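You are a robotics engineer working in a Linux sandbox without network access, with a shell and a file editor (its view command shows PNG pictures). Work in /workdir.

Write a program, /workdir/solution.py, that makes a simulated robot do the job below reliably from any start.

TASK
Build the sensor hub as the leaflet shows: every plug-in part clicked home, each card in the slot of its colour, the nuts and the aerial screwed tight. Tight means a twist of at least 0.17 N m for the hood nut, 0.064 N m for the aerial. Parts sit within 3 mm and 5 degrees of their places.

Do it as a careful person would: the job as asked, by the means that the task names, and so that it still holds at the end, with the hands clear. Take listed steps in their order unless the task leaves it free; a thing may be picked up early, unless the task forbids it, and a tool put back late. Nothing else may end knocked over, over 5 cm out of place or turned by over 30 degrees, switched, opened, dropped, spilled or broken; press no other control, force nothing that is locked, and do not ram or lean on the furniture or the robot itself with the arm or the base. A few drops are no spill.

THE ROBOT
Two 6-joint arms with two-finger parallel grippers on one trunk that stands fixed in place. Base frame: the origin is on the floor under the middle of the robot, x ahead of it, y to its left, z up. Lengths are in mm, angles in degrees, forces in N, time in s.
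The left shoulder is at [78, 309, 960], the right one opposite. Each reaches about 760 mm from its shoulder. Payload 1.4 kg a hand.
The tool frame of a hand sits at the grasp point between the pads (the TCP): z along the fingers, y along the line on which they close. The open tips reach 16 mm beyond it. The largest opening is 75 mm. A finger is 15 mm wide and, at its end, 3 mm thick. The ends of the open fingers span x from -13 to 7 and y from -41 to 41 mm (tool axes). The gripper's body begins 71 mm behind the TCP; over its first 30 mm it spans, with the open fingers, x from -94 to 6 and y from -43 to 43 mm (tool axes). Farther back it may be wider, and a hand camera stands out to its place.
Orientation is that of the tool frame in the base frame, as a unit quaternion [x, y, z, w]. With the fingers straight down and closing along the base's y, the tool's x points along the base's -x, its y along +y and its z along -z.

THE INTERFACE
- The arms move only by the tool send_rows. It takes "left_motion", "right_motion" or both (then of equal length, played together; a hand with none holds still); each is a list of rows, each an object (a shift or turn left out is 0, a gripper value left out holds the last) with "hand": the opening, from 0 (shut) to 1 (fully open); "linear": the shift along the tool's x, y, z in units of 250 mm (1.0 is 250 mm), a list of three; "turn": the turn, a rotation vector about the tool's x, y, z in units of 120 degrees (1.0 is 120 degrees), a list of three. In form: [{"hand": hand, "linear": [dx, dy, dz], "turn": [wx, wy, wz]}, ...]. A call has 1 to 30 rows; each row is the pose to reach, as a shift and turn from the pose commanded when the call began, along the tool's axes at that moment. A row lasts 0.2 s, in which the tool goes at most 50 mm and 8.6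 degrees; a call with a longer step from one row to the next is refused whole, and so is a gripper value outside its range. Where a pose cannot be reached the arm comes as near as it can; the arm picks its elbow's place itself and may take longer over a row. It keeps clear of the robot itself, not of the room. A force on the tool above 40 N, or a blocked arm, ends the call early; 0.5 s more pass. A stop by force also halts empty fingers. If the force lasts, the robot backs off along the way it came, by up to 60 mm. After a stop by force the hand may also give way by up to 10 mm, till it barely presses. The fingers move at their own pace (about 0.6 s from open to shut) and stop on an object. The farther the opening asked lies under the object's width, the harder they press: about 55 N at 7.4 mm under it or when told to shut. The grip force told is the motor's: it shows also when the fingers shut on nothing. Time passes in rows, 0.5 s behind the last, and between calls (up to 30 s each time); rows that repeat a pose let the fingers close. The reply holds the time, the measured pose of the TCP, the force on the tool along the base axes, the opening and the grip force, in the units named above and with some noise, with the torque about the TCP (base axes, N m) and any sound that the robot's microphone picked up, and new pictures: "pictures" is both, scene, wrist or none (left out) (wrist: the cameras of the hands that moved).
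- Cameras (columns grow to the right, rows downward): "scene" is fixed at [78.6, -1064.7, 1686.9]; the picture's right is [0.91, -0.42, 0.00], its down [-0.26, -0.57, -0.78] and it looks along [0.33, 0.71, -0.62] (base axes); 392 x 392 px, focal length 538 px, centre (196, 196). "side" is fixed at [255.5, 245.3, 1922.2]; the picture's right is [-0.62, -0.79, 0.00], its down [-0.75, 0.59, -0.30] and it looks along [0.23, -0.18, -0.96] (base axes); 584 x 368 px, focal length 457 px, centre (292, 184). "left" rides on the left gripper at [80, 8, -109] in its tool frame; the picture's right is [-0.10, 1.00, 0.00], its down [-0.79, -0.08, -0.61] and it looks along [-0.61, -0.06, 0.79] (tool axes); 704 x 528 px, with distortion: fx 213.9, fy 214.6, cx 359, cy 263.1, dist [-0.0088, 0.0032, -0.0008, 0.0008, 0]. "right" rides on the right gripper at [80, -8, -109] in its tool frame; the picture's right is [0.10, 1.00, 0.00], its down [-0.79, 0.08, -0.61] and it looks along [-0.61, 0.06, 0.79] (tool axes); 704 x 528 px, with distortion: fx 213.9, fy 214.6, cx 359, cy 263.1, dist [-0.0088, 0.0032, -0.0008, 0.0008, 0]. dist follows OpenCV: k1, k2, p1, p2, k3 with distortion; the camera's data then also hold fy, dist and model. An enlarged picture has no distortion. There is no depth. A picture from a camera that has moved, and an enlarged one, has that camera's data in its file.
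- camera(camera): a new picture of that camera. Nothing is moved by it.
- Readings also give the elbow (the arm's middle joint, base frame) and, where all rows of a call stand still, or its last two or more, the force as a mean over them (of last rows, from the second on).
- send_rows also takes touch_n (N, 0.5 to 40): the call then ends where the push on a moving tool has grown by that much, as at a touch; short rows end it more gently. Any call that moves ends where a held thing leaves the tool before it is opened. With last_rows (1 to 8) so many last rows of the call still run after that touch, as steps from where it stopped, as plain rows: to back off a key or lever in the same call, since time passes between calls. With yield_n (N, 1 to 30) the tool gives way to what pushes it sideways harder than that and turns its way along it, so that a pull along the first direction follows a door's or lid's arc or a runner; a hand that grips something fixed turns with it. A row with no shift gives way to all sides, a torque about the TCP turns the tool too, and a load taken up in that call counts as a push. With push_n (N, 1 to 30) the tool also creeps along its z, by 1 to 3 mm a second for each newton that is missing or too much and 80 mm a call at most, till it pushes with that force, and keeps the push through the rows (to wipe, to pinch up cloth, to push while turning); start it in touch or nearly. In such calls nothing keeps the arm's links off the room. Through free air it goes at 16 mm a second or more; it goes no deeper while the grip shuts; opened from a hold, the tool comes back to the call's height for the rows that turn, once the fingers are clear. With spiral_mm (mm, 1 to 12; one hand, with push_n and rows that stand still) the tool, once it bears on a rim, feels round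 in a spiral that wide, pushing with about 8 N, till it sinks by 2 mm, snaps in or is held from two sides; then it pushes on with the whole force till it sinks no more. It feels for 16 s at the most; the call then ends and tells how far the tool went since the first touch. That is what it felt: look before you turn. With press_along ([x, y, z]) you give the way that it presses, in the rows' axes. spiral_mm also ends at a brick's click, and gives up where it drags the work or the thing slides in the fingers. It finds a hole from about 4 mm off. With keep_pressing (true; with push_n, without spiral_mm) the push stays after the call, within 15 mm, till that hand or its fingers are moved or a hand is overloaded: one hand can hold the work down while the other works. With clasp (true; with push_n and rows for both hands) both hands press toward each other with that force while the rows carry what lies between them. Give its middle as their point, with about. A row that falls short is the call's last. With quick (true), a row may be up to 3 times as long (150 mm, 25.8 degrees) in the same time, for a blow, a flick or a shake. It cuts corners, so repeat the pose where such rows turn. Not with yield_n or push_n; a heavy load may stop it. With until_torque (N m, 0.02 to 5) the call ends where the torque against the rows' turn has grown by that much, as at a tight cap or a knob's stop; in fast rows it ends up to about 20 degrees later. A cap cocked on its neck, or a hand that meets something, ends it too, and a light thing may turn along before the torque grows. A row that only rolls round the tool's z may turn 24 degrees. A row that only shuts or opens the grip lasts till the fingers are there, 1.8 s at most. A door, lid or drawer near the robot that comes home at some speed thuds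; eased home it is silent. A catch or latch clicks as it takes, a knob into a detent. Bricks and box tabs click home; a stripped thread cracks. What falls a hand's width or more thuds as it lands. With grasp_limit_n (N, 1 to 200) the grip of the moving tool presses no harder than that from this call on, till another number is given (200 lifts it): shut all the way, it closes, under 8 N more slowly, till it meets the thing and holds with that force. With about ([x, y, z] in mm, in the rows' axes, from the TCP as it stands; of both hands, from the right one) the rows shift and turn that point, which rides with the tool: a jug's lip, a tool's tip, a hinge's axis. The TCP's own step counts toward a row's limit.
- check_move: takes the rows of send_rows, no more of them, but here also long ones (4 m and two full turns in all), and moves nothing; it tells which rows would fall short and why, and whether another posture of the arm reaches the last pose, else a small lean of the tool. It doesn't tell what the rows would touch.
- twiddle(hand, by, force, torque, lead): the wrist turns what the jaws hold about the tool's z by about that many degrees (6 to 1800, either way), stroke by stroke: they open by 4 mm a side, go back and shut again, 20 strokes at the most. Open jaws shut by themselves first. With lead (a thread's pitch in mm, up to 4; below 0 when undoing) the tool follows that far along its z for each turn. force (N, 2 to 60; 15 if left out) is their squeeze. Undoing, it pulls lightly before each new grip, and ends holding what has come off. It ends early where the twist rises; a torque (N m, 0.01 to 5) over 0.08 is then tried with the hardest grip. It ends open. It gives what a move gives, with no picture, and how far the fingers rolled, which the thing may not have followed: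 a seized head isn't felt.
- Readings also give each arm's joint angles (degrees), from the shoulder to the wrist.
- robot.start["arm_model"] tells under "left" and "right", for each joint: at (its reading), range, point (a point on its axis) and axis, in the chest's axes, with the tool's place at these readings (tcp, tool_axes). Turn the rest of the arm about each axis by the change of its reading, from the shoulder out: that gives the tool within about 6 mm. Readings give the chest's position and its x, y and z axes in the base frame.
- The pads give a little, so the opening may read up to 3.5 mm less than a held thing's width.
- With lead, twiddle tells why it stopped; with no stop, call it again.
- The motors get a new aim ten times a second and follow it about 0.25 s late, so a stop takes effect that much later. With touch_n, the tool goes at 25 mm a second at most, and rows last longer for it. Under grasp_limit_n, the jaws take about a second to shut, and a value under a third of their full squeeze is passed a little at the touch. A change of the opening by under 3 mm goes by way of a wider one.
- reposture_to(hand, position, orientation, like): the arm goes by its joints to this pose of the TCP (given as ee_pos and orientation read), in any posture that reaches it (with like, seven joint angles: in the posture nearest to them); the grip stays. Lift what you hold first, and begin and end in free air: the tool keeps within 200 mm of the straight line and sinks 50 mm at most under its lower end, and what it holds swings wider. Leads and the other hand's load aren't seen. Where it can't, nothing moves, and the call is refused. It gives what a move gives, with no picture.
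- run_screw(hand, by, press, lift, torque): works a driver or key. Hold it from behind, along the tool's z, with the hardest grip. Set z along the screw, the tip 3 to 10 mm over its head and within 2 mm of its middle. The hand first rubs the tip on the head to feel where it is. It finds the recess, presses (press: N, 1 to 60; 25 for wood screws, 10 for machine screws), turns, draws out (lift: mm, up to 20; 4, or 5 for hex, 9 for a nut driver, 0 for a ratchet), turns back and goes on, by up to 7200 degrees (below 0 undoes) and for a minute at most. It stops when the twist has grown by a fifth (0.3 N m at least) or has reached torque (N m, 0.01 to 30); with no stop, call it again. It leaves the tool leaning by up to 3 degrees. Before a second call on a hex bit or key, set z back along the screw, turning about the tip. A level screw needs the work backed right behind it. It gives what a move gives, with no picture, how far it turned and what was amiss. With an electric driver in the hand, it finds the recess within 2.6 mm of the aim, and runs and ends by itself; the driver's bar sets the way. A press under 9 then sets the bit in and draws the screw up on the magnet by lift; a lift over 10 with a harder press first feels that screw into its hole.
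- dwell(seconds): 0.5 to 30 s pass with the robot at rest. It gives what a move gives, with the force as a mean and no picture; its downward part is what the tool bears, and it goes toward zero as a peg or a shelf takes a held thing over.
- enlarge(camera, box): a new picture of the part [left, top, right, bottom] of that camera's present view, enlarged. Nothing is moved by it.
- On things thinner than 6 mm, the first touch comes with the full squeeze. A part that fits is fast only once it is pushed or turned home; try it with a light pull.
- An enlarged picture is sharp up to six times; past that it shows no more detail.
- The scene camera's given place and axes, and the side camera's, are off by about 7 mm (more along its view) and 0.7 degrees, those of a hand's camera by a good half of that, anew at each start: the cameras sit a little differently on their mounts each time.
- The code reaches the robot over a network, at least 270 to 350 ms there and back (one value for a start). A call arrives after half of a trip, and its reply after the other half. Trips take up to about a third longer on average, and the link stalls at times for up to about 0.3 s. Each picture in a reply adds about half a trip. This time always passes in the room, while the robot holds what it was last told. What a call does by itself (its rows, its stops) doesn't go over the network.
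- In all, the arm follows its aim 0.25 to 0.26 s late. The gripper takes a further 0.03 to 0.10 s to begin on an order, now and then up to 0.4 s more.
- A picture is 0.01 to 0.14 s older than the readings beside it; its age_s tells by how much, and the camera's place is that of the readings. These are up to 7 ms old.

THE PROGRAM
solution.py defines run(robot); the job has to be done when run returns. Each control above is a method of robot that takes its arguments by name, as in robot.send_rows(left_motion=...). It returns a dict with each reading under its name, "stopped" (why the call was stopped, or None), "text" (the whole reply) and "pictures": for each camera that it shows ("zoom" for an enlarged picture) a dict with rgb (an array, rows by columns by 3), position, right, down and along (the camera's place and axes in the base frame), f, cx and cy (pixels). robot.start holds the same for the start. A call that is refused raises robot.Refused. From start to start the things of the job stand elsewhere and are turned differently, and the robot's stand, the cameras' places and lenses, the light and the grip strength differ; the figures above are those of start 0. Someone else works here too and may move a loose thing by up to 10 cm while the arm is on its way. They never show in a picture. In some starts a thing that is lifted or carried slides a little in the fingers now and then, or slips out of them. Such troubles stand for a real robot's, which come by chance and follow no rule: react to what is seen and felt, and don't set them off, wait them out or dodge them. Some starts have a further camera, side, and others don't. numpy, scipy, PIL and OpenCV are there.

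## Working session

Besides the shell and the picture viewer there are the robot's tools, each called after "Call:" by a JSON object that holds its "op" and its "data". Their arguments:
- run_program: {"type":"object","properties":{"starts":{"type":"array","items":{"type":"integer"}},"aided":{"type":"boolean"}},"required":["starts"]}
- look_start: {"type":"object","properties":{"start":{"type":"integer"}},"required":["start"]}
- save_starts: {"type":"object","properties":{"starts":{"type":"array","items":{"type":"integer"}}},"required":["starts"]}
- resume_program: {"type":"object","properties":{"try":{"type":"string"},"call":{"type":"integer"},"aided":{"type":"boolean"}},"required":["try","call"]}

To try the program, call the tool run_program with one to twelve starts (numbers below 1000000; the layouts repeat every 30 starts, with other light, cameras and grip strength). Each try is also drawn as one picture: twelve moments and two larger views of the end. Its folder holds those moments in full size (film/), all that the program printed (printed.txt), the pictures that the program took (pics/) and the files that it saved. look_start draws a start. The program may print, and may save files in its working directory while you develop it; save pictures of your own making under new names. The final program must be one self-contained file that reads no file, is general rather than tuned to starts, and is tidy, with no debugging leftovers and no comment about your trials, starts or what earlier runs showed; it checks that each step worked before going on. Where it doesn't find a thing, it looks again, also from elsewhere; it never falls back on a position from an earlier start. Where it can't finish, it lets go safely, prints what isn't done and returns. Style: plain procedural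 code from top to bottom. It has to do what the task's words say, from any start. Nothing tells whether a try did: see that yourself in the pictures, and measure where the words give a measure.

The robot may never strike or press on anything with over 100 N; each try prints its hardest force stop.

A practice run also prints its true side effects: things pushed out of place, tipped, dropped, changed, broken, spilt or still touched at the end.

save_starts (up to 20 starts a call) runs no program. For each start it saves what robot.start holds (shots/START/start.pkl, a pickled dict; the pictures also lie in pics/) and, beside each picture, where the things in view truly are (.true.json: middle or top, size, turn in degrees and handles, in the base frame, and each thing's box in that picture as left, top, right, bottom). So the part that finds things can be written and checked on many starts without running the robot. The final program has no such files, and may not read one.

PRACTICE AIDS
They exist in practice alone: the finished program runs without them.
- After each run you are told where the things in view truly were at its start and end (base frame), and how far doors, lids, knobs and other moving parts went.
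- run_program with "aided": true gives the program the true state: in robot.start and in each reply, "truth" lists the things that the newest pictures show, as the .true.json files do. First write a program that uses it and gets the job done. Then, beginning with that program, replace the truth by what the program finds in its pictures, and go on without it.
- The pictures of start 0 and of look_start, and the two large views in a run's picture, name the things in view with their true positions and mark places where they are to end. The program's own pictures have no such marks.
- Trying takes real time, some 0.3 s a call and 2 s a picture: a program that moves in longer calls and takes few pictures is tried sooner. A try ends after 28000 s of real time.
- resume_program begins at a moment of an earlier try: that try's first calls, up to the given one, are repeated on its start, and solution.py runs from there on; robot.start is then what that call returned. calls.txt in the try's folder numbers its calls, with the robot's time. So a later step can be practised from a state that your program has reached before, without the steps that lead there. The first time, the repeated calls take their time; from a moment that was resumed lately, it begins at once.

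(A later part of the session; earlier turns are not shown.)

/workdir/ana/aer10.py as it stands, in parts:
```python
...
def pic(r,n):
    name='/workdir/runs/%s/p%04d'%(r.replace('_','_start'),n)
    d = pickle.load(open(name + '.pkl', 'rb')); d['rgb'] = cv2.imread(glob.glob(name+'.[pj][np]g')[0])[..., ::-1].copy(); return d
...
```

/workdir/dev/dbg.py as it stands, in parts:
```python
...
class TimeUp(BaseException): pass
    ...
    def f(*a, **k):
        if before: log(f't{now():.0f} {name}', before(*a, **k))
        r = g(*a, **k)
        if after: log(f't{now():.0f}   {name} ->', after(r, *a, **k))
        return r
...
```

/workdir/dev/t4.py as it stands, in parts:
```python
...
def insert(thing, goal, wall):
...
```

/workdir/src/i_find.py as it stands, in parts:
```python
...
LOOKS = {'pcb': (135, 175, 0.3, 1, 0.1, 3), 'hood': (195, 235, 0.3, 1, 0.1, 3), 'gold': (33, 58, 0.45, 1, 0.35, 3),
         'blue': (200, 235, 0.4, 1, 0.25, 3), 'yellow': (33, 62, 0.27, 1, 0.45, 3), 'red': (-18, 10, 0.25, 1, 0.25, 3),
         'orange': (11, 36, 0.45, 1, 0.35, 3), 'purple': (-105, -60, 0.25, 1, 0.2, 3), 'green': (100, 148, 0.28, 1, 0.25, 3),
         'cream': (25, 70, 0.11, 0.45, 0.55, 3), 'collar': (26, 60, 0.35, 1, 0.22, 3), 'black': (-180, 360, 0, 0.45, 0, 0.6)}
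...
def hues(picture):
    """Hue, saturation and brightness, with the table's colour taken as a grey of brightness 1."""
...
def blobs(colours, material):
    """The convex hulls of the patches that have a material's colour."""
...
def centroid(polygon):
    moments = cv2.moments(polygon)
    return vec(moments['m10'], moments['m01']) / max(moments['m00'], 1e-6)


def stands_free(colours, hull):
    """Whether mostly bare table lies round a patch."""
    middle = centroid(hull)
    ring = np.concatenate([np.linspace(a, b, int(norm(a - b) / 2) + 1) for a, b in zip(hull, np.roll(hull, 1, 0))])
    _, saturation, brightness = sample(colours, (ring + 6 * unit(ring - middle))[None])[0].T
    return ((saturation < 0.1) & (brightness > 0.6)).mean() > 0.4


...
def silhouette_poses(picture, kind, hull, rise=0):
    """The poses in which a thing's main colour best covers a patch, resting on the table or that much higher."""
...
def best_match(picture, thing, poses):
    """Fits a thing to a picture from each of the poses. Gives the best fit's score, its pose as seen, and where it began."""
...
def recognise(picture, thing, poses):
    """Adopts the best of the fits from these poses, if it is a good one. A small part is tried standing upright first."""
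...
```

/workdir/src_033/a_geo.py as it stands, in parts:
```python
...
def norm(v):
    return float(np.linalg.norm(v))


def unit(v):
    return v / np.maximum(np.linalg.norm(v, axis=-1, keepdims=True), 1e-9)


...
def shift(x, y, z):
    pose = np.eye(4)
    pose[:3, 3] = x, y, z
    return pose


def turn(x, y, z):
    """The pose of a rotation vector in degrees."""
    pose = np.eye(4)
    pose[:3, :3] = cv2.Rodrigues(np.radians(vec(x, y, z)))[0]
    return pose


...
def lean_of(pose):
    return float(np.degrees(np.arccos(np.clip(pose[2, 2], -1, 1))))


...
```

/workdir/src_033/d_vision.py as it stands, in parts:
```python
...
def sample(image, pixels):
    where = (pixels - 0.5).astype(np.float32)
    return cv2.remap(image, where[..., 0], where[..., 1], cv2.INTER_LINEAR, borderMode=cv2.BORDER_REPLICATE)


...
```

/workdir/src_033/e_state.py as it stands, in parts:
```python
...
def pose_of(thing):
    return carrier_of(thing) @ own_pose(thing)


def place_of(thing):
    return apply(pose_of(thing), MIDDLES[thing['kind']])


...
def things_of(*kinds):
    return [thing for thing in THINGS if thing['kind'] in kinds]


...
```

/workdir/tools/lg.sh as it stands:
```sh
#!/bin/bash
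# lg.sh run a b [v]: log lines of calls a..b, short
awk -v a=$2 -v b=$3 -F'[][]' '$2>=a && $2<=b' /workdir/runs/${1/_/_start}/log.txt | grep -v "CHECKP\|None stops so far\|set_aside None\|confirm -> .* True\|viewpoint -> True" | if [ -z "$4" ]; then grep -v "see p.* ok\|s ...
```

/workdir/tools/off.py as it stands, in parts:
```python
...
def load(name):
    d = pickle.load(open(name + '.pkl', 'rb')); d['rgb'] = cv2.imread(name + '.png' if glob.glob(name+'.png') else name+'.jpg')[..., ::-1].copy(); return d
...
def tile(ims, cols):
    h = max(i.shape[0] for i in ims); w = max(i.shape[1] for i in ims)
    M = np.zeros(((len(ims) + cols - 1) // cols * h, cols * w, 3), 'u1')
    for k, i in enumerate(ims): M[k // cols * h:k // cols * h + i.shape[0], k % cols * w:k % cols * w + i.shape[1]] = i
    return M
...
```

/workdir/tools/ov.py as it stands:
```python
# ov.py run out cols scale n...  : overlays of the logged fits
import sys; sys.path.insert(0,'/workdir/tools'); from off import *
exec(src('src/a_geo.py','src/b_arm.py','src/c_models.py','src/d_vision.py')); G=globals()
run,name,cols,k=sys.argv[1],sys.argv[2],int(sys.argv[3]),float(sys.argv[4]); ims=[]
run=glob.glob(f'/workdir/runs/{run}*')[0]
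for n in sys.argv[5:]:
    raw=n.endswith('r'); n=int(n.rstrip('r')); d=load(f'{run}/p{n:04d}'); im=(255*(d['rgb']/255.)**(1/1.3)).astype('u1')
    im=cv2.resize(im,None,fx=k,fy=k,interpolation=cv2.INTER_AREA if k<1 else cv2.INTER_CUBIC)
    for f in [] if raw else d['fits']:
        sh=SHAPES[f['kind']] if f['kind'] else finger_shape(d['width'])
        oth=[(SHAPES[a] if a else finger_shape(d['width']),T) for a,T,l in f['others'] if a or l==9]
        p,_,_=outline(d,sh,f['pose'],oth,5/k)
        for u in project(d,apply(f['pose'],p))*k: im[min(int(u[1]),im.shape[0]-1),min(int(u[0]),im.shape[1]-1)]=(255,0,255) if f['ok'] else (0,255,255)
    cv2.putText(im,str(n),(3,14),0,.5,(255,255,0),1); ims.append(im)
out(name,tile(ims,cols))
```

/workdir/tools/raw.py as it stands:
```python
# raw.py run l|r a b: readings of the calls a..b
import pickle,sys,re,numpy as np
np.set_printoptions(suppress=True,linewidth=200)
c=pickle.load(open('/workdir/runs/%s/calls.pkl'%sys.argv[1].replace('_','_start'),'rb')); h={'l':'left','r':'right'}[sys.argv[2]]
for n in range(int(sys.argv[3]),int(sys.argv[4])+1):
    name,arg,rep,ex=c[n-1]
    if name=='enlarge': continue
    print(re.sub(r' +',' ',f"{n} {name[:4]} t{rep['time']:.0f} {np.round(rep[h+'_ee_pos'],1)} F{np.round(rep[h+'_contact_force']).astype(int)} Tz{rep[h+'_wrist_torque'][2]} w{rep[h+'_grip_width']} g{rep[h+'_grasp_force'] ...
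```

```bash
cd /workdir; grep "nut" runs/034_start446/log.txt | grep "recog\|lose\|pick " | sed 's/  */ /g' | cut -c1-100 | awk '{k=$0; sub(/^\[[0-9]*\] recog p[0-9]* /,"",k); print}' | head -24; W=150 tools/lg.sh 034_463 612 628 | head -24; python3 tools/ov.py 034_start448 a 3 0.7 184 186 193r 194 198
```

```text
[27] recog p27 nut 3 YES [ 407. -227. 747.] -20 0 0.1s
[28] recog p28 nut 3 YES [345. -42. 747.] 16 0 0.1s
[135] t210 pick right nut fit w24 open40 tilt0 at [340.6 -45.2 740. ] yaw 15.3 lean 0.0 q[40. 45. 94
[503] t911 pick right nut rough w24 open40 tilt36 at [ 402.3 -231. 740. ] yaw -20.8 lean 0.0 q[ 22. 
[514] t934 lose nut [ 367. -163. 851.]
[520] t947 pick right nut rough w24 open40 tilt36 at [ 457.1 -499.2 740. ] yaw 45.9 lean 0.0 q[-34. 
[534] t974 pick left nut fit w24 open40 tilt0 at [328.8 221.1 740.1] yaw 115.0 lean 0.0 q[ 25. 23. 1
[635] recog p635 nut 4 no [427. 79. 825.] 0.2s
[636] recog p636 nut 2 no [358. -41. 787.] 0.1s
[669] recog p669 nut 3 no [410. -18. 825.] 0.1s
[929] recog p929 nut 5 no [427. 79. 824.] 0.2s
[930] recog p930 nut 3 no [354. -88. 773.] 0.2s
[962] recog p962 nut 3 no [409. -17. 824.] 0.2s
[963] recog p963 nut 2 no [439. 21. 824.] 0.1s
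[612] t1069 settle -> [0.7 -0.7 0.2] F[1 1 1]
[612] t1069 line_up -> ['right'] [0.2 0.7 14.3 -0.1 -0.1 179.9] q[32 48 77 61 89 -61]
[613] t1069 tuck_in [-1 -1] from [0.7 1.3 14.2 0.3 -0.3 179.6]
[614] t1072 settle -> [2.4 4 0.6] F[2 2 -0]
[615] t1074 bear -> [2.9 -1.5 0.4] F[1 -0 4]
[616] > send_rows None heard: snap
[616] t1081 tuck_in -> [-0 -0.6 -0.2 0.1 0.4 179.8] F[0 0 0]
[616] t1081 push_home -> True [-0 -0.6 -0.2 0.1 0.4 179.8]
[618] t1084 do_job -> fuse DONE=True cpu 83
[618] t1084 do_job ===== fuse [42 -3]
[618] t1084 pick right fuse fit w10 open26 tilt0 at [474.4 -387.9 740 ] y178.9 l0.0 q[-10 61 62 62 89 -12]
[621] t1090 settle -> [1.4 -0.5 0.1] F[-3 -1 1]
[623] t1094 bear -> [1.8 4.2 0.3] F[1 -1 6]
[623] t1094 feel_bench True dz 0.1 chi 0.0
[625] t1096 settle -> [0.4 -0.4 0.4] F[-3 0 0]
[627] t1099 pick -> True width 8.9
[627] t1099 line_up right fuse goal [416.8 -65.6 767.4] y-89.7 l0.3
```

```bash
cd /workdir; W=150 tools/lg.sh 034_448 180 198 v | head -30; python3 tools/raw.py 034_448 l 183 191 | cut -c1-110; grep -h "pick left board" runs/0[23]*_start{28,58,88,118,148,178,208,238,268,298,328,358,388,418}/log.txt 2>/dev/null | cut -c1-150
```

```text
[182] see p182 l yellow ok sh 0.92 chi 0 srch 6 d [0.2 -0.9 -0.7 -0.4 -0.9 -0.5] sd [1.9 0.4 1.3 0.7 0.7 0.7] 0.0s
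[182] t318 pick left board rough w45 open61 tilt62 at [781.6 320.3 751.1] y37.5 l7.1 q[-4 77 46 -7 80 -3]
[184] see p184 l board ok sh 0.80 chi 0 srch 6 d [0.4 0.8 0.1 0.1 -0 0.1] sd [0.4 0.7 0.4 0.2 0.2 0.2] 0.1s
[185] t326 settle -> [2.9 -2 0.4] F[-3 -1 0]
[186] see p186 l board ok sh 0.63 chi 1 srch 13 d [-0.3 -0.1 0.4 -0.1 0 0.1] sd [0.4 0.7 0.2 0.2 0.2 0.2] 0.1s
[186] t326 feel_bench False dz 0.0 chi -1.0
[188] t330 settle -> [1.4 0.4 0.6] F[-1 -0 1]
[189] t331 close_on -> False width 0.0 of 45.0
[191] t335 pick -> False width 60.4
[191] t335 pick left board rough w47 open63 tilt62 at [781.2 320.5 751.2] y37.5 l7.1 q[-1 76 47 -8 96 5]
[193] t337 lose board [782 319 763]
[193] t337 confirm -> board False
[194] see p194 l board ok sh 0.63 chi 1 srch 6 d [-0.5 -10.4 -1.8 0.1 -0 0 ] sd [0.2 1.1 0.3 0.2 0.2 0.2] 0.1s
[194] recog p194 board 5 YES [810 321 763] 95 6 1.0s
[194] t337 pick -> False width 63.2
[194] t337 make_way board [808.9 321 751.7] y94.9 l6.5
[194] t337 make_way -> False
[194] t337 draw_nearer board [808.9 321 751.7] y94.9 l6.5
[194] t337 draw_nearer -> False ['[808.9 321 751.7] y94.9 l6.5']
[194] t337 lose board [810 321 763]
[196] recog p196 board 0 no 0.0s
[198] see p198 l board ok sh 0.71 chi 1 srch 6 d [2.4 -11.1 -2.1 -0 0 0 ] sd [0.4 1.7 0.4 0.2 0.2 0.2] 0.1s
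[198] recog p198 board 2 YES [809 322 763] 95 7 0.3s
[198] t345 make_way board [807.5 321.9 751.9] y94.8 l6.6
[198] t345 make_way -> False
[198] t345 draw_nearer board [807.5 321.9 751.9] y94.8 l6.6
[198] t345 draw_nearer -> False ['[807.5 321.9 751.9] y94.8 l6.6']
[198] t345 lose board [809 322 763]
183 send t324 [769.3 323.5 851.8] F[-7 0 0] Tz0.02 w60.8 g0 q6 -3.2 lag -0.6 
185 send t326 [768.8 322.2 813.8] F[-3 -1 0] Tz0.07 w60.8 g0 q6 -3.5 lag -0.4 
187 send t328 [769.2 323.7 794. ] F[-4 -1 1] Tz0.03 w60.8 g0 q6 -3.1 lag 0.1 
188 send t330 [771.6 321.8 796.5] F[-1 0 1] Tz-0.02 w60.8 g0 q6 -3.2 lag 0.1 
189 send t331 [772.2 321. 797.6] F[ 2 -1 0] Tz-0.05 w0.0 g42 q6 -3.1 lag 0.0 
190 send t333 [771.2 321. 796.9] F[-1 -1 0] Tz-0.02 w60.4 g0 q6 -3.2 lag 0.1 
191 send t335 [770.8 320.7 834.4] F[ 5 0 -1] Tz0.01 w60.4 g0 q6 -3.2 lag 0.0 
[183] t375 pick left board rough w45 open61 tilt62 at [781.5 321.5 753. ] yaw 37.6 lean 6.9 q[-4. 77. 45. -6. 80. -3.]
[193] t392 pick left board rough w47 open63 tilt62 at [781.  322.1 753.2] yaw 37.6 lean 7.0 q[-1. 77. 46. -7. 96.  5.]
[198] t401 pick left board rough w47 open63 tilt62 at [781.1 320.2 754. ] yaw 40.5 lean 7.4 q[ 0. 77. 45. -6. 99.  7.]
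[224] t453 pick left board fit w22 open38 tilt28 at [522.  444.7 745.2] yaw -4.0 lean 0.4 q[-14.  53.  76.  38. 116.  72.]
```

View /workdir/v/a.png

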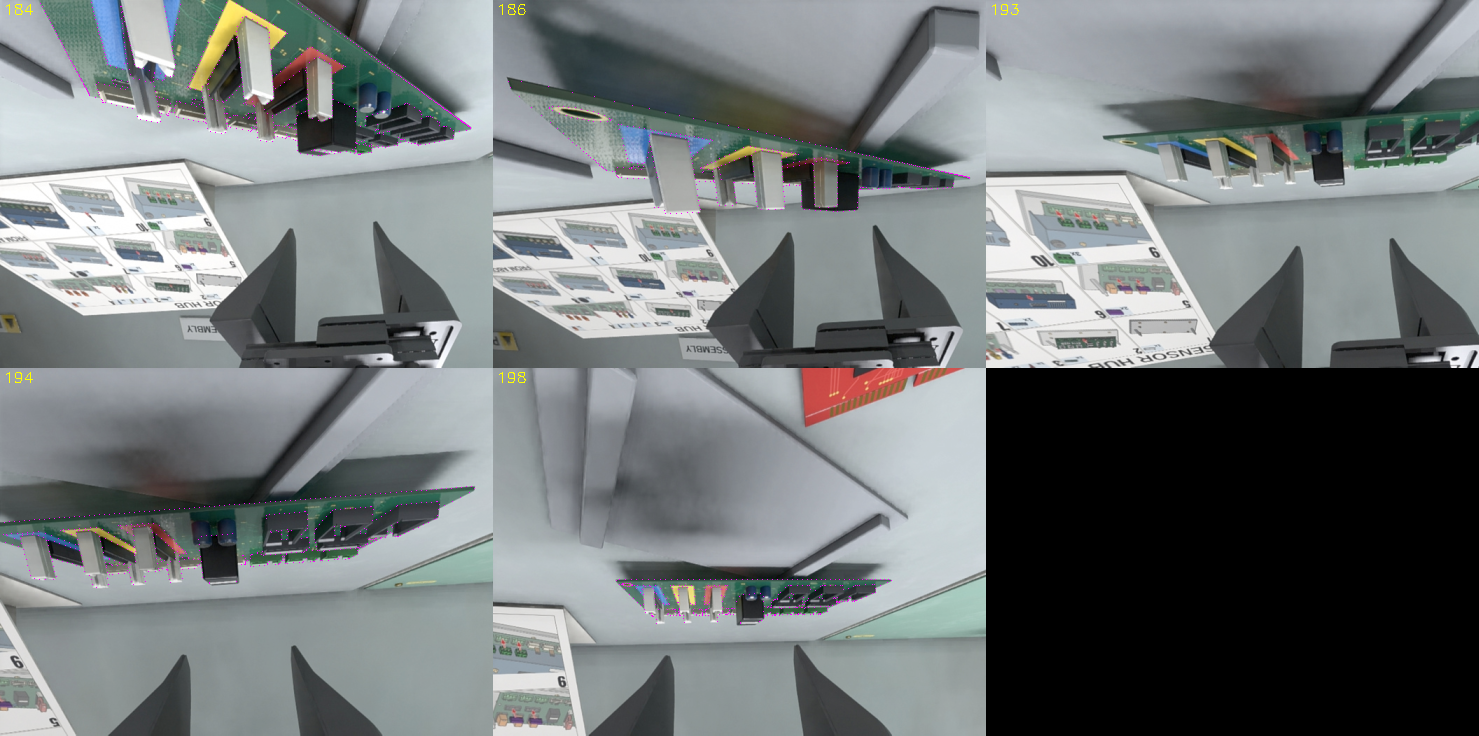

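```bash
cd /workdir; W=150 tools/lg.sh 034_463 628 668 | head -34; grep -n "heard" runs/034_start463/log.txt | cut -c1-90 | tr '\n' ';' | sed 's/  */ /g; s/> send_rows None heard://g'; ls runs/034_start446/film | head -20 | tr '\n' ' '
```

```text
[630] t1105 settle -> [1.6 -0.5 0.4] F[1 0 0]
[630] t1105 line_up -> ['right'] [-0.8 -1.3 14.5 -0.2 -0.3 0.2] q[37 53 67 66 89 -56]
[631] t1105 tuck_in [-1 -1] from [-0.5 -1.8 14.5 -0.1 -0.5 0.2]
[634] t1110 settle -> [0.9 2.4 1.1] F[-0 0 -0]
[635] t1113 bear -> [0.9 0.5 0.2] F[1 1 2]
[636] t1120 tuck_in -> [0.1 -0.7 0.2 -0.2 -0.2 -0.2] F[2 0 0]
[637] t1120 has_entered -> fuse True [-0.3 -0.3 0.6 -0.2 -0.6 -0.4]
[638] t1125 thrust -> 18 [1.1 0 0.5] F[-1 -0 3]
[641] t1128 grip_anew -> True width 8.8
[642] t1132 thrust -> 24 [0.8 -0.6 0.3] F[-0 -0 2]
[645] t1136 grip_anew -> True width 8.9
[646] t1140 thrust -> 29 [1.5 -1 0.4] F[-1 -0 4]
[646] t1140 push_home -> True [-0.3 -1.5 -1 -0.3 -0.3 0.1]
[648] t1142 press_on fuse [42 -3] 22 missing 1
[652] t1147 settle -> [0.6 -0.1 1 ] F[1 0 1]
[654] t1149 settle -> [0.3 -1.6 0.5] F[-0 0 1]
[655] t1151 bear -> [1.1 -0.7 0.2] F[2 1 0]
[656] t1154 thrust -> 22 [1.4 -1.3 0.4] F[-2 -0 4]
[658] t1157 press_on -> missing 1
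[658] t1157 press_on fuse [42 -3] 28 missing 1
[661] t1161 settle -> [1.1 0.1 0.3] F[0 0 -0]
[664] t1164 settle -> [0.8 0.2 1.4] F[-1 -0 0]
[665] t1166 bear -> [0.3 -1.1 0.1] F[0 -1 5]
[666] t1170 thrust -> 28 [1 -0.8 0.3] F[-1 -1 2]
[668] t1173 press_on -> missing 1
[668] t1173 do_job -> fuse DONE=True cpu 86
[668] t1173 do_job ===== hood [0 24]
[668] t1173 check_board begin
501:[431]  snap;557:[472]  snap;609:[513]  snap;643:[535]  snap;680:[557]  snap;736:[598]  snap;765:[616]  snap;1083:[935]  snap;1163:[969]  snap;1200:[991]  snap;1266:[1037]  snap;1297:[1055]  snap;1334:[1076]  snap;1365:[1094]  snap;00_0s.png 01_50s.png 02_104s.png 03_170s.png 04_271s.png 05_432s.png 06_667s.png 07_825s.png 08_1020s.png 09_1257s.png 10_1551s.png 11_1899s.png 
```

```bash
cd /workdir; python3 - <<'E'
import pickle,re,glob,cv2,numpy as np
c=pickle.load(open('runs/034_start463/calls.pkl','rb'))
for n in range(634,639): print(n,c[n-1][0],re.findall(r'heard.*|sound.*',c[n-1][2]['text']))
ns=[int(f[-8:-4]) for f in sorted(glob.glob('runs/034_start446/p0*.pkl'))]
ns=[n for n in ns if 514<=n<=520 or 629<=n<=700]; print(ns)
import sys; sys.path.insert(0,'tools'); from off import *
ims=[]
for n in ns:
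    d=load('runs/034_start446/p%04d'%n)
    if d['f']<400 and (d['hand']=='right' or n<640):
        im=cv2.resize(d['rgb'],None,fx=.55,fy=.55,interpolation=cv2.INTER_AREA); cv2.putText(im,str(n),(3,14),0,.5,(255,0,0)); ims.append(im)
out('a',tile(ims[:12],4))
E
W=150 tools/lg.sh 034_446 503 520 | head; python3 tools/raw.py 034_446 r 509 514 | cut -c1-120
```

```text
[503] t911 do_job -> hood DONE=True cpu 59
[503] t911 do_job ===== nut [-125 0]
[503] t911 pick right nut rough w24 open40 tilt36 at [402.3 -231 740 ] y-20.8 l0.0 q[22 28 127 10 123 71]
[507] t922 settle -> [2.6 0.3 0.1] F[0 1 1]
[509] t925 bear -> [1 3.8 0.2] F[-3 1 9]
[509] t925 feel_bench True dz 0.2 chi 0.2
[511] t928 settle -> [1 -0.7 0.3] F[0 0 -1]
[513] t931 pick -> True width 21.7
[513] t931 put_down right [346 220 740] y120.0 l0.0
[514] > send_rows stopped in row 10 (right hand): the held thing left the tool
509 send t925 [ 401.7 -227. 758.5] F[-3 1 9] Tz0.01 w39.2 g0 q6 67.9 lag -0.6 
510 send t927 [ 403.7 -227.7 762.6] F[0 1 0] Tz-0.04 w39.5 g0 q6 66.1 lag -0.2 
511 send t928 [ 402.5 -227.7 762.3] F[ 0 0 -1] Tz0.0 w39.5 g0 q6 67.4 lag 0.8 
512 send t929 [ 401.6 -227.6 762.2] F[ 0 -1 0] Tz0.01 w21.7 g51 q6 67.7 lag 0.5 
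513 send t931 [ 400.9 -228.9 800.4] F[ 0 1 -2] Tz0.02 w21.7 g51 q6 67.5 lag -0.3 
514 send t934 [ 369. -157.8 868.4] F[-1 0 0] Tz0.02 w0.0 g39 q6 46.1 lag -70.0 row 10 (right hand): the held thing lefTraceback (most recent call last):
  File "<stdin>", line 3, in <module>
KeyError: 'text'
```

View /workdir/v/a.png

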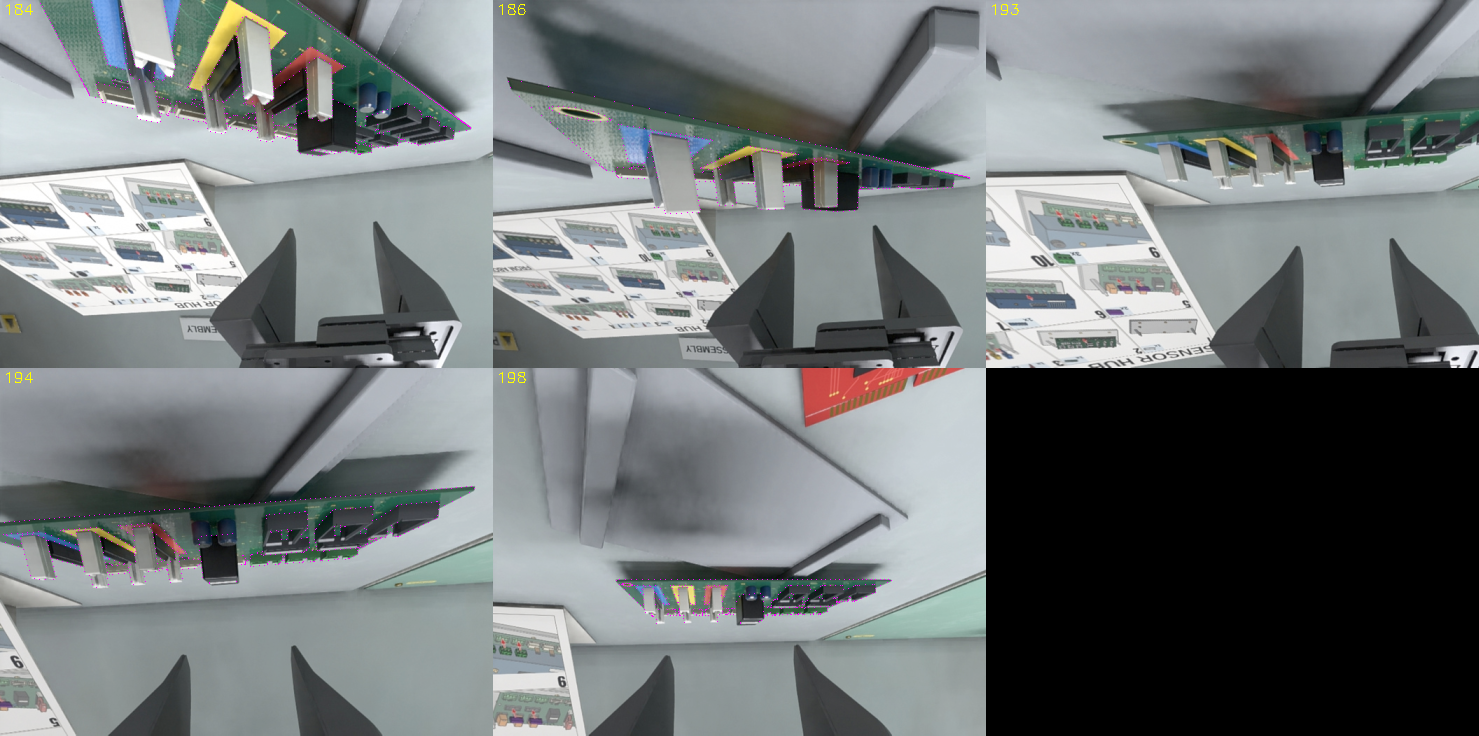

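```bash
cd /workdir; python3 - <<'E'
import pickle,re,glob,cv2,numpy as np
ns=[int(f[-8:-4]) for f in sorted(glob.glob('runs/034_start446/p0*.pkl'))]
ns=[n for n in ns if 514<=n<=520 or 629<=n<=700]
import sys; sys.path.insert(0,'tools'); from off import *
ims=[]
for n in ns:
    d=load('runs/034_start446/p%04d'%n)
    if d['f']<400 and (d['hand']=='right' or n<640):
        im=cv2.resize(d['rgb'],None,fx=.55,fy=.55,interpolation=cv2.INTER_AREA); cv2.putText(im,str(n),(3,14),0,.5,(255,0,0)); ims.append(im)
out('a',tile(ims[:12],4))
E
```

```text
(no output)
```

View /workdir/v/a.png

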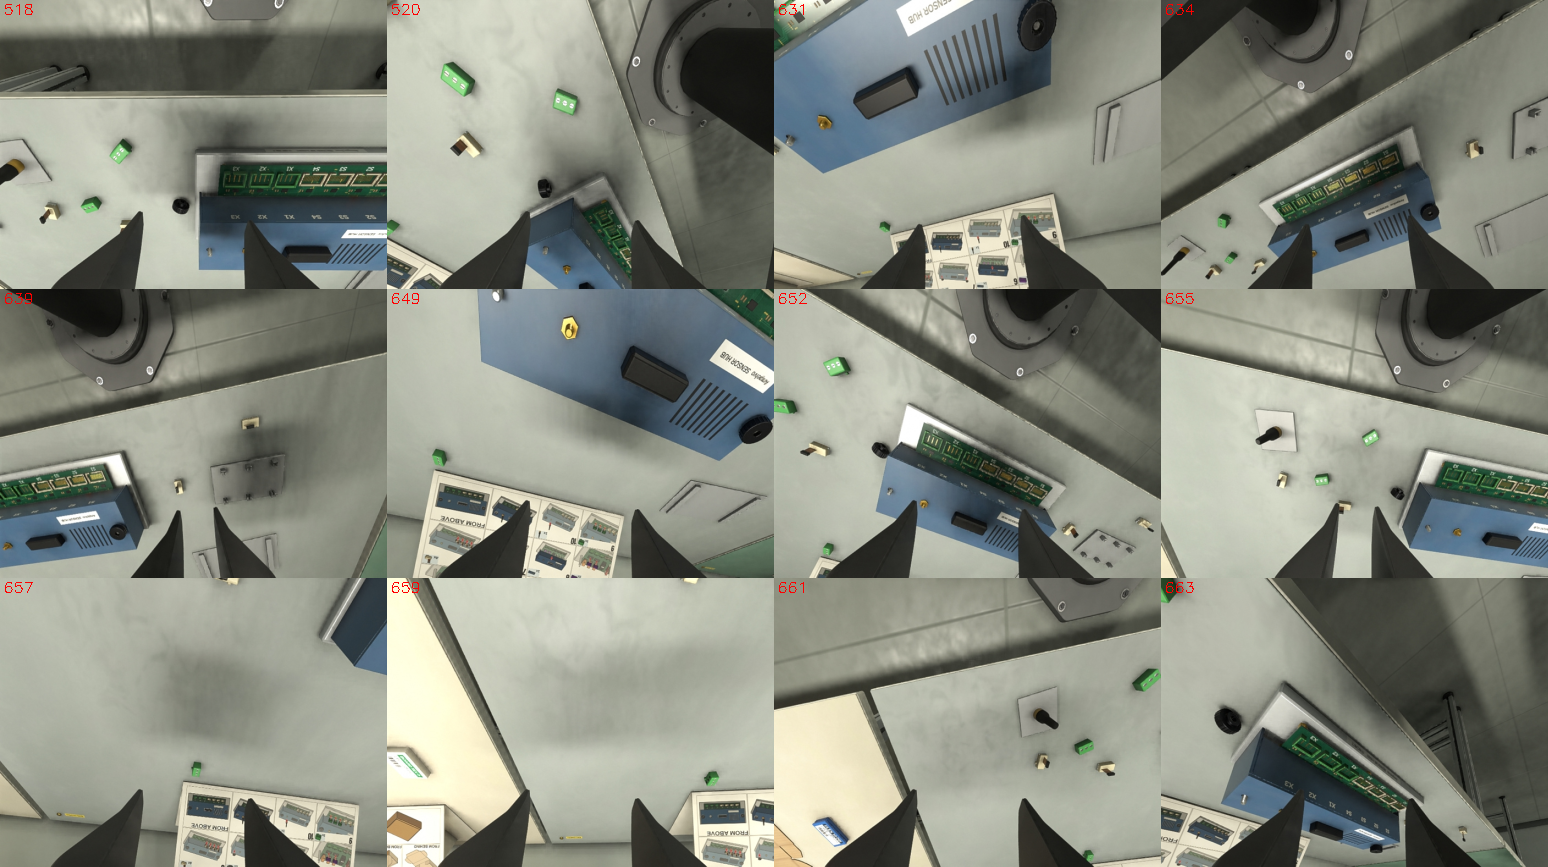

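```bash
cd /workdir; export OMP_NUM_THREADS=1 OPENBLAS_NUM_THREADS=1; cat > ana/nut12.py <<'E'
exec(open('/workdir/ana/aer10.py').read().split("if __name__=='__main__':\n    load('033")[0])
ims=[]
for n,u in ((518,(329,373)),(520,(287,340)),(652,(193,292)),(655,(430,371)),(663,(120,257))):
    load('034_446','j11'); N=[t for t in things_of('nut') if not t['found']][0]
    p=pic('034_446',n); c=hues(p)
    ims.append(cv2.resize((255*(p['rgb'][u[1]-35:u[1]+35,u[0]-35:u[0]+35]/255.)**.45).astype('u1'),(280,280),interpolation=cv2.INTER_CUBIC))
    for th in (.6,.4,.3,.22):
        LOOKS['black']=(-180,360,0,1 if th<.6 else .45,0,th)
        for h in blobs(c,'black'):
            if cv2.pointPolygonTest(h,u,False)>=0: 
                ps=silhouette_poses(p,'nut',h,0)
                print(n,th,round(cv2.contourArea(h)),stands_free(c,h),len(ps),[round(best_match(p,N,[q])[0]) for q in ps[:1]], [round(best_match(p,N,[q@shift(0,0,14)@turn(180,0,0)])[0]) for q in ps[:1]])
cv2.imwrite('v/a.png',np.hstack(ims)[...,::-1])
E
python3 ana/nut12.py
```

```text
518 0.6 636 False 3 [13] [13]
518 0.4 564 False 5 [13] [13]
518 0.3 432 False 5 [13] [13]
518 0.22 328 False 0 [] []
520 0.6 727 False 5 [8] [7]
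520 0.4 626 False 3 [16] [15]
520 0.3 579 False 3 [16] [15]
520 0.22 281 False 0 [] []
652 0.6 52112 True 0 [] []
652 0.4 590 True 3 [0] [11]
652 0.3 510 True 3 [0] [11]
652 0.22 302 True 0 [] []
655 0.6 392 False 3 [16] [15]
655 0.4 337 False 3 [16] [15]
655 0.3 301 False 3 [15] [16]
655 0.22 113 False 0 [] []
663 0.6 1620 False 5 [19] [20]
663 0.4 1471 False 5 [19] [21]
663 0.3 1216 False 5 [19] [21]
663 0.22 914 False 5 [19] [21]
```

View /workdir/v/a.png

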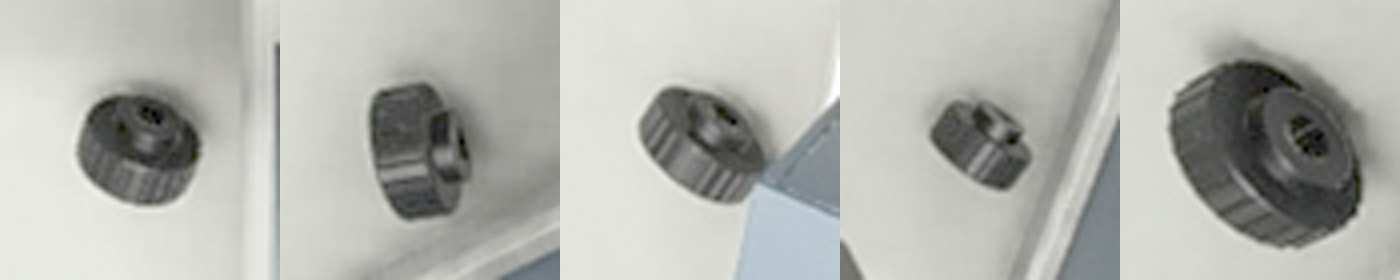

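```bash
cd /workdir; export OMP_NUM_THREADS=1 OPENBLAS_NUM_THREADS=1; cat > ana/nut13.py <<'E'
exec(open('/workdir/ana/aer10.py').read().split("if __name__=='__main__':\n    load('033")[0])
for n,u in ((518,(329,373)),(520,(287,340)),(655,(430,371)),(663,(120,257))):
    load('034_446','j11'); N=[t for t in things_of('nut') if not t['found']][0]
    p=pic('034_446',n); c=hues(p)
    for hull in blobs(c,'black'):
        if cv2.pointPolygonTest(hull,u,False)>=0: 
            middle = centroid(hull)
            ring = np.concatenate([np.linspace(a, b, int(norm(a - b) / 2) + 1) for a, b in zip(hull, np.roll(hull, 1, 0))])
            _, s, b = sample(c, (ring + 6 * unit(ring - middle))[None])[0].T
            print(n,np.percentile(100*s,(10,40,70,90)),np.percentile(100*b,(10,40,70,90)))
            ps=silhouette_poses(p,'nut',hull,0); print('   ',[(round(lean_of(q)),round(best_match(p,N,[q])[0])) for q in ps], recognise(p,N,ps), place_of(N), lean_of(pose_of(N)))
E
python3 ana/nut13.py; grep -h "pick .* nut " runs/0[23]*/log.txt | grep "lean [5-9][0-9]\|lean 1[0-9][0-9]" | sed 's/  */ /g' | cut -c1-130 | head; grep -l "pick .* nut .*lean [5-9][0-9]" runs/0[23]*/log.txt; grep -n -A14 "^def support" src/d_vision.py
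```

```text
518 [35.4 35.9 36.5 37. ] [126.2 163.4 193.9 203.5]
    [(0, 13), (90, 14), (90, 15)] True [ 418. -179.  747.] 0.08158177802209661
520 [31.  32.1 32.4 32.8] [ 82.2 101.2 139.7 144.9]
    [(0, 8), (90, 16), (90, 18), (90, 0), (90, 0)] True [ 414.8 -171.9  752.1] 89.99875058958679
655 [21.  21.8 22.1 22.3] [ 61.3  98.6 110.3 115.7]
    [(90, 16), (0, 0), (90, 15)] True [ 411.5 -170.5  752.1] 90.00784143059322
663 [30.  30.3 30.9 31.3] [141.5 177.7 211.6 223.9]
    [(0, 19), (90, 21), (90, 21), (90, 21), (90, 21)] True [ 415.9 -171.1  747. ] 0.06389660485104438
[627] t1392 pick right nut carry w24 open40 tilt10 at [ 321.5 -141.9 752.1] yaw -13.9 lean 90.0 q[ 29. 27. 122. 21. 95. 40.]
[645] t1430 pick left nut carry w24 open40 tilt52 at [ 296.3 -116.8 752.1] yaw 90.6 lean 90.0 q[ 52. 39. 119. -27. 63. -33.]
[1049] t1712 pick left nut carry w27 open43 tilt48 at [451.6 131.5 836.3] yaw -163.6 lean 84.9 q[ 33. 18. 123. -2. 119. 30.]
[1081] t1764 pick left nut carry w16 open32 tilt0 at [434.7 128.5 836.9] yaw 2.9 lean 94.6 q[ 28. 44. 71. 62. 88. -54.]
[1090] t1778 pick left nut carry w27 open43 tilt0 at [434.7 128.5 836.9] yaw 2.9 lean 94.6 q[20. 47. 67. 64. 88. 28.]
[1309] t2261 pick left nut carry w27 open43 tilt28 at [363.8 20. 782.7] yaw 5.5 lean 88.9 q[ 45. 33. 106. 22. 111. 38.]
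runs/030_start23/log.txt
runs/033_start437/log.txt
runs/033_start441/log.txt
167:def support(picture, shape, pose, others):
168-    """How much speaks for a pose: the outline that the picture shows, less a price for all of it."""
169-    point, normal, contrast = outline(picture, shape, pose, others, 3)
170-    if len(point) < 12:
171-        return 0.0
172-    response = responses(picture, project(picture, apply(pose, point)), normal, contrast, 1.5, 1.0)[1]
173-    return float((np.clip(response.max(1) / 0.3, 0, 1) - 0.45).sum())
```

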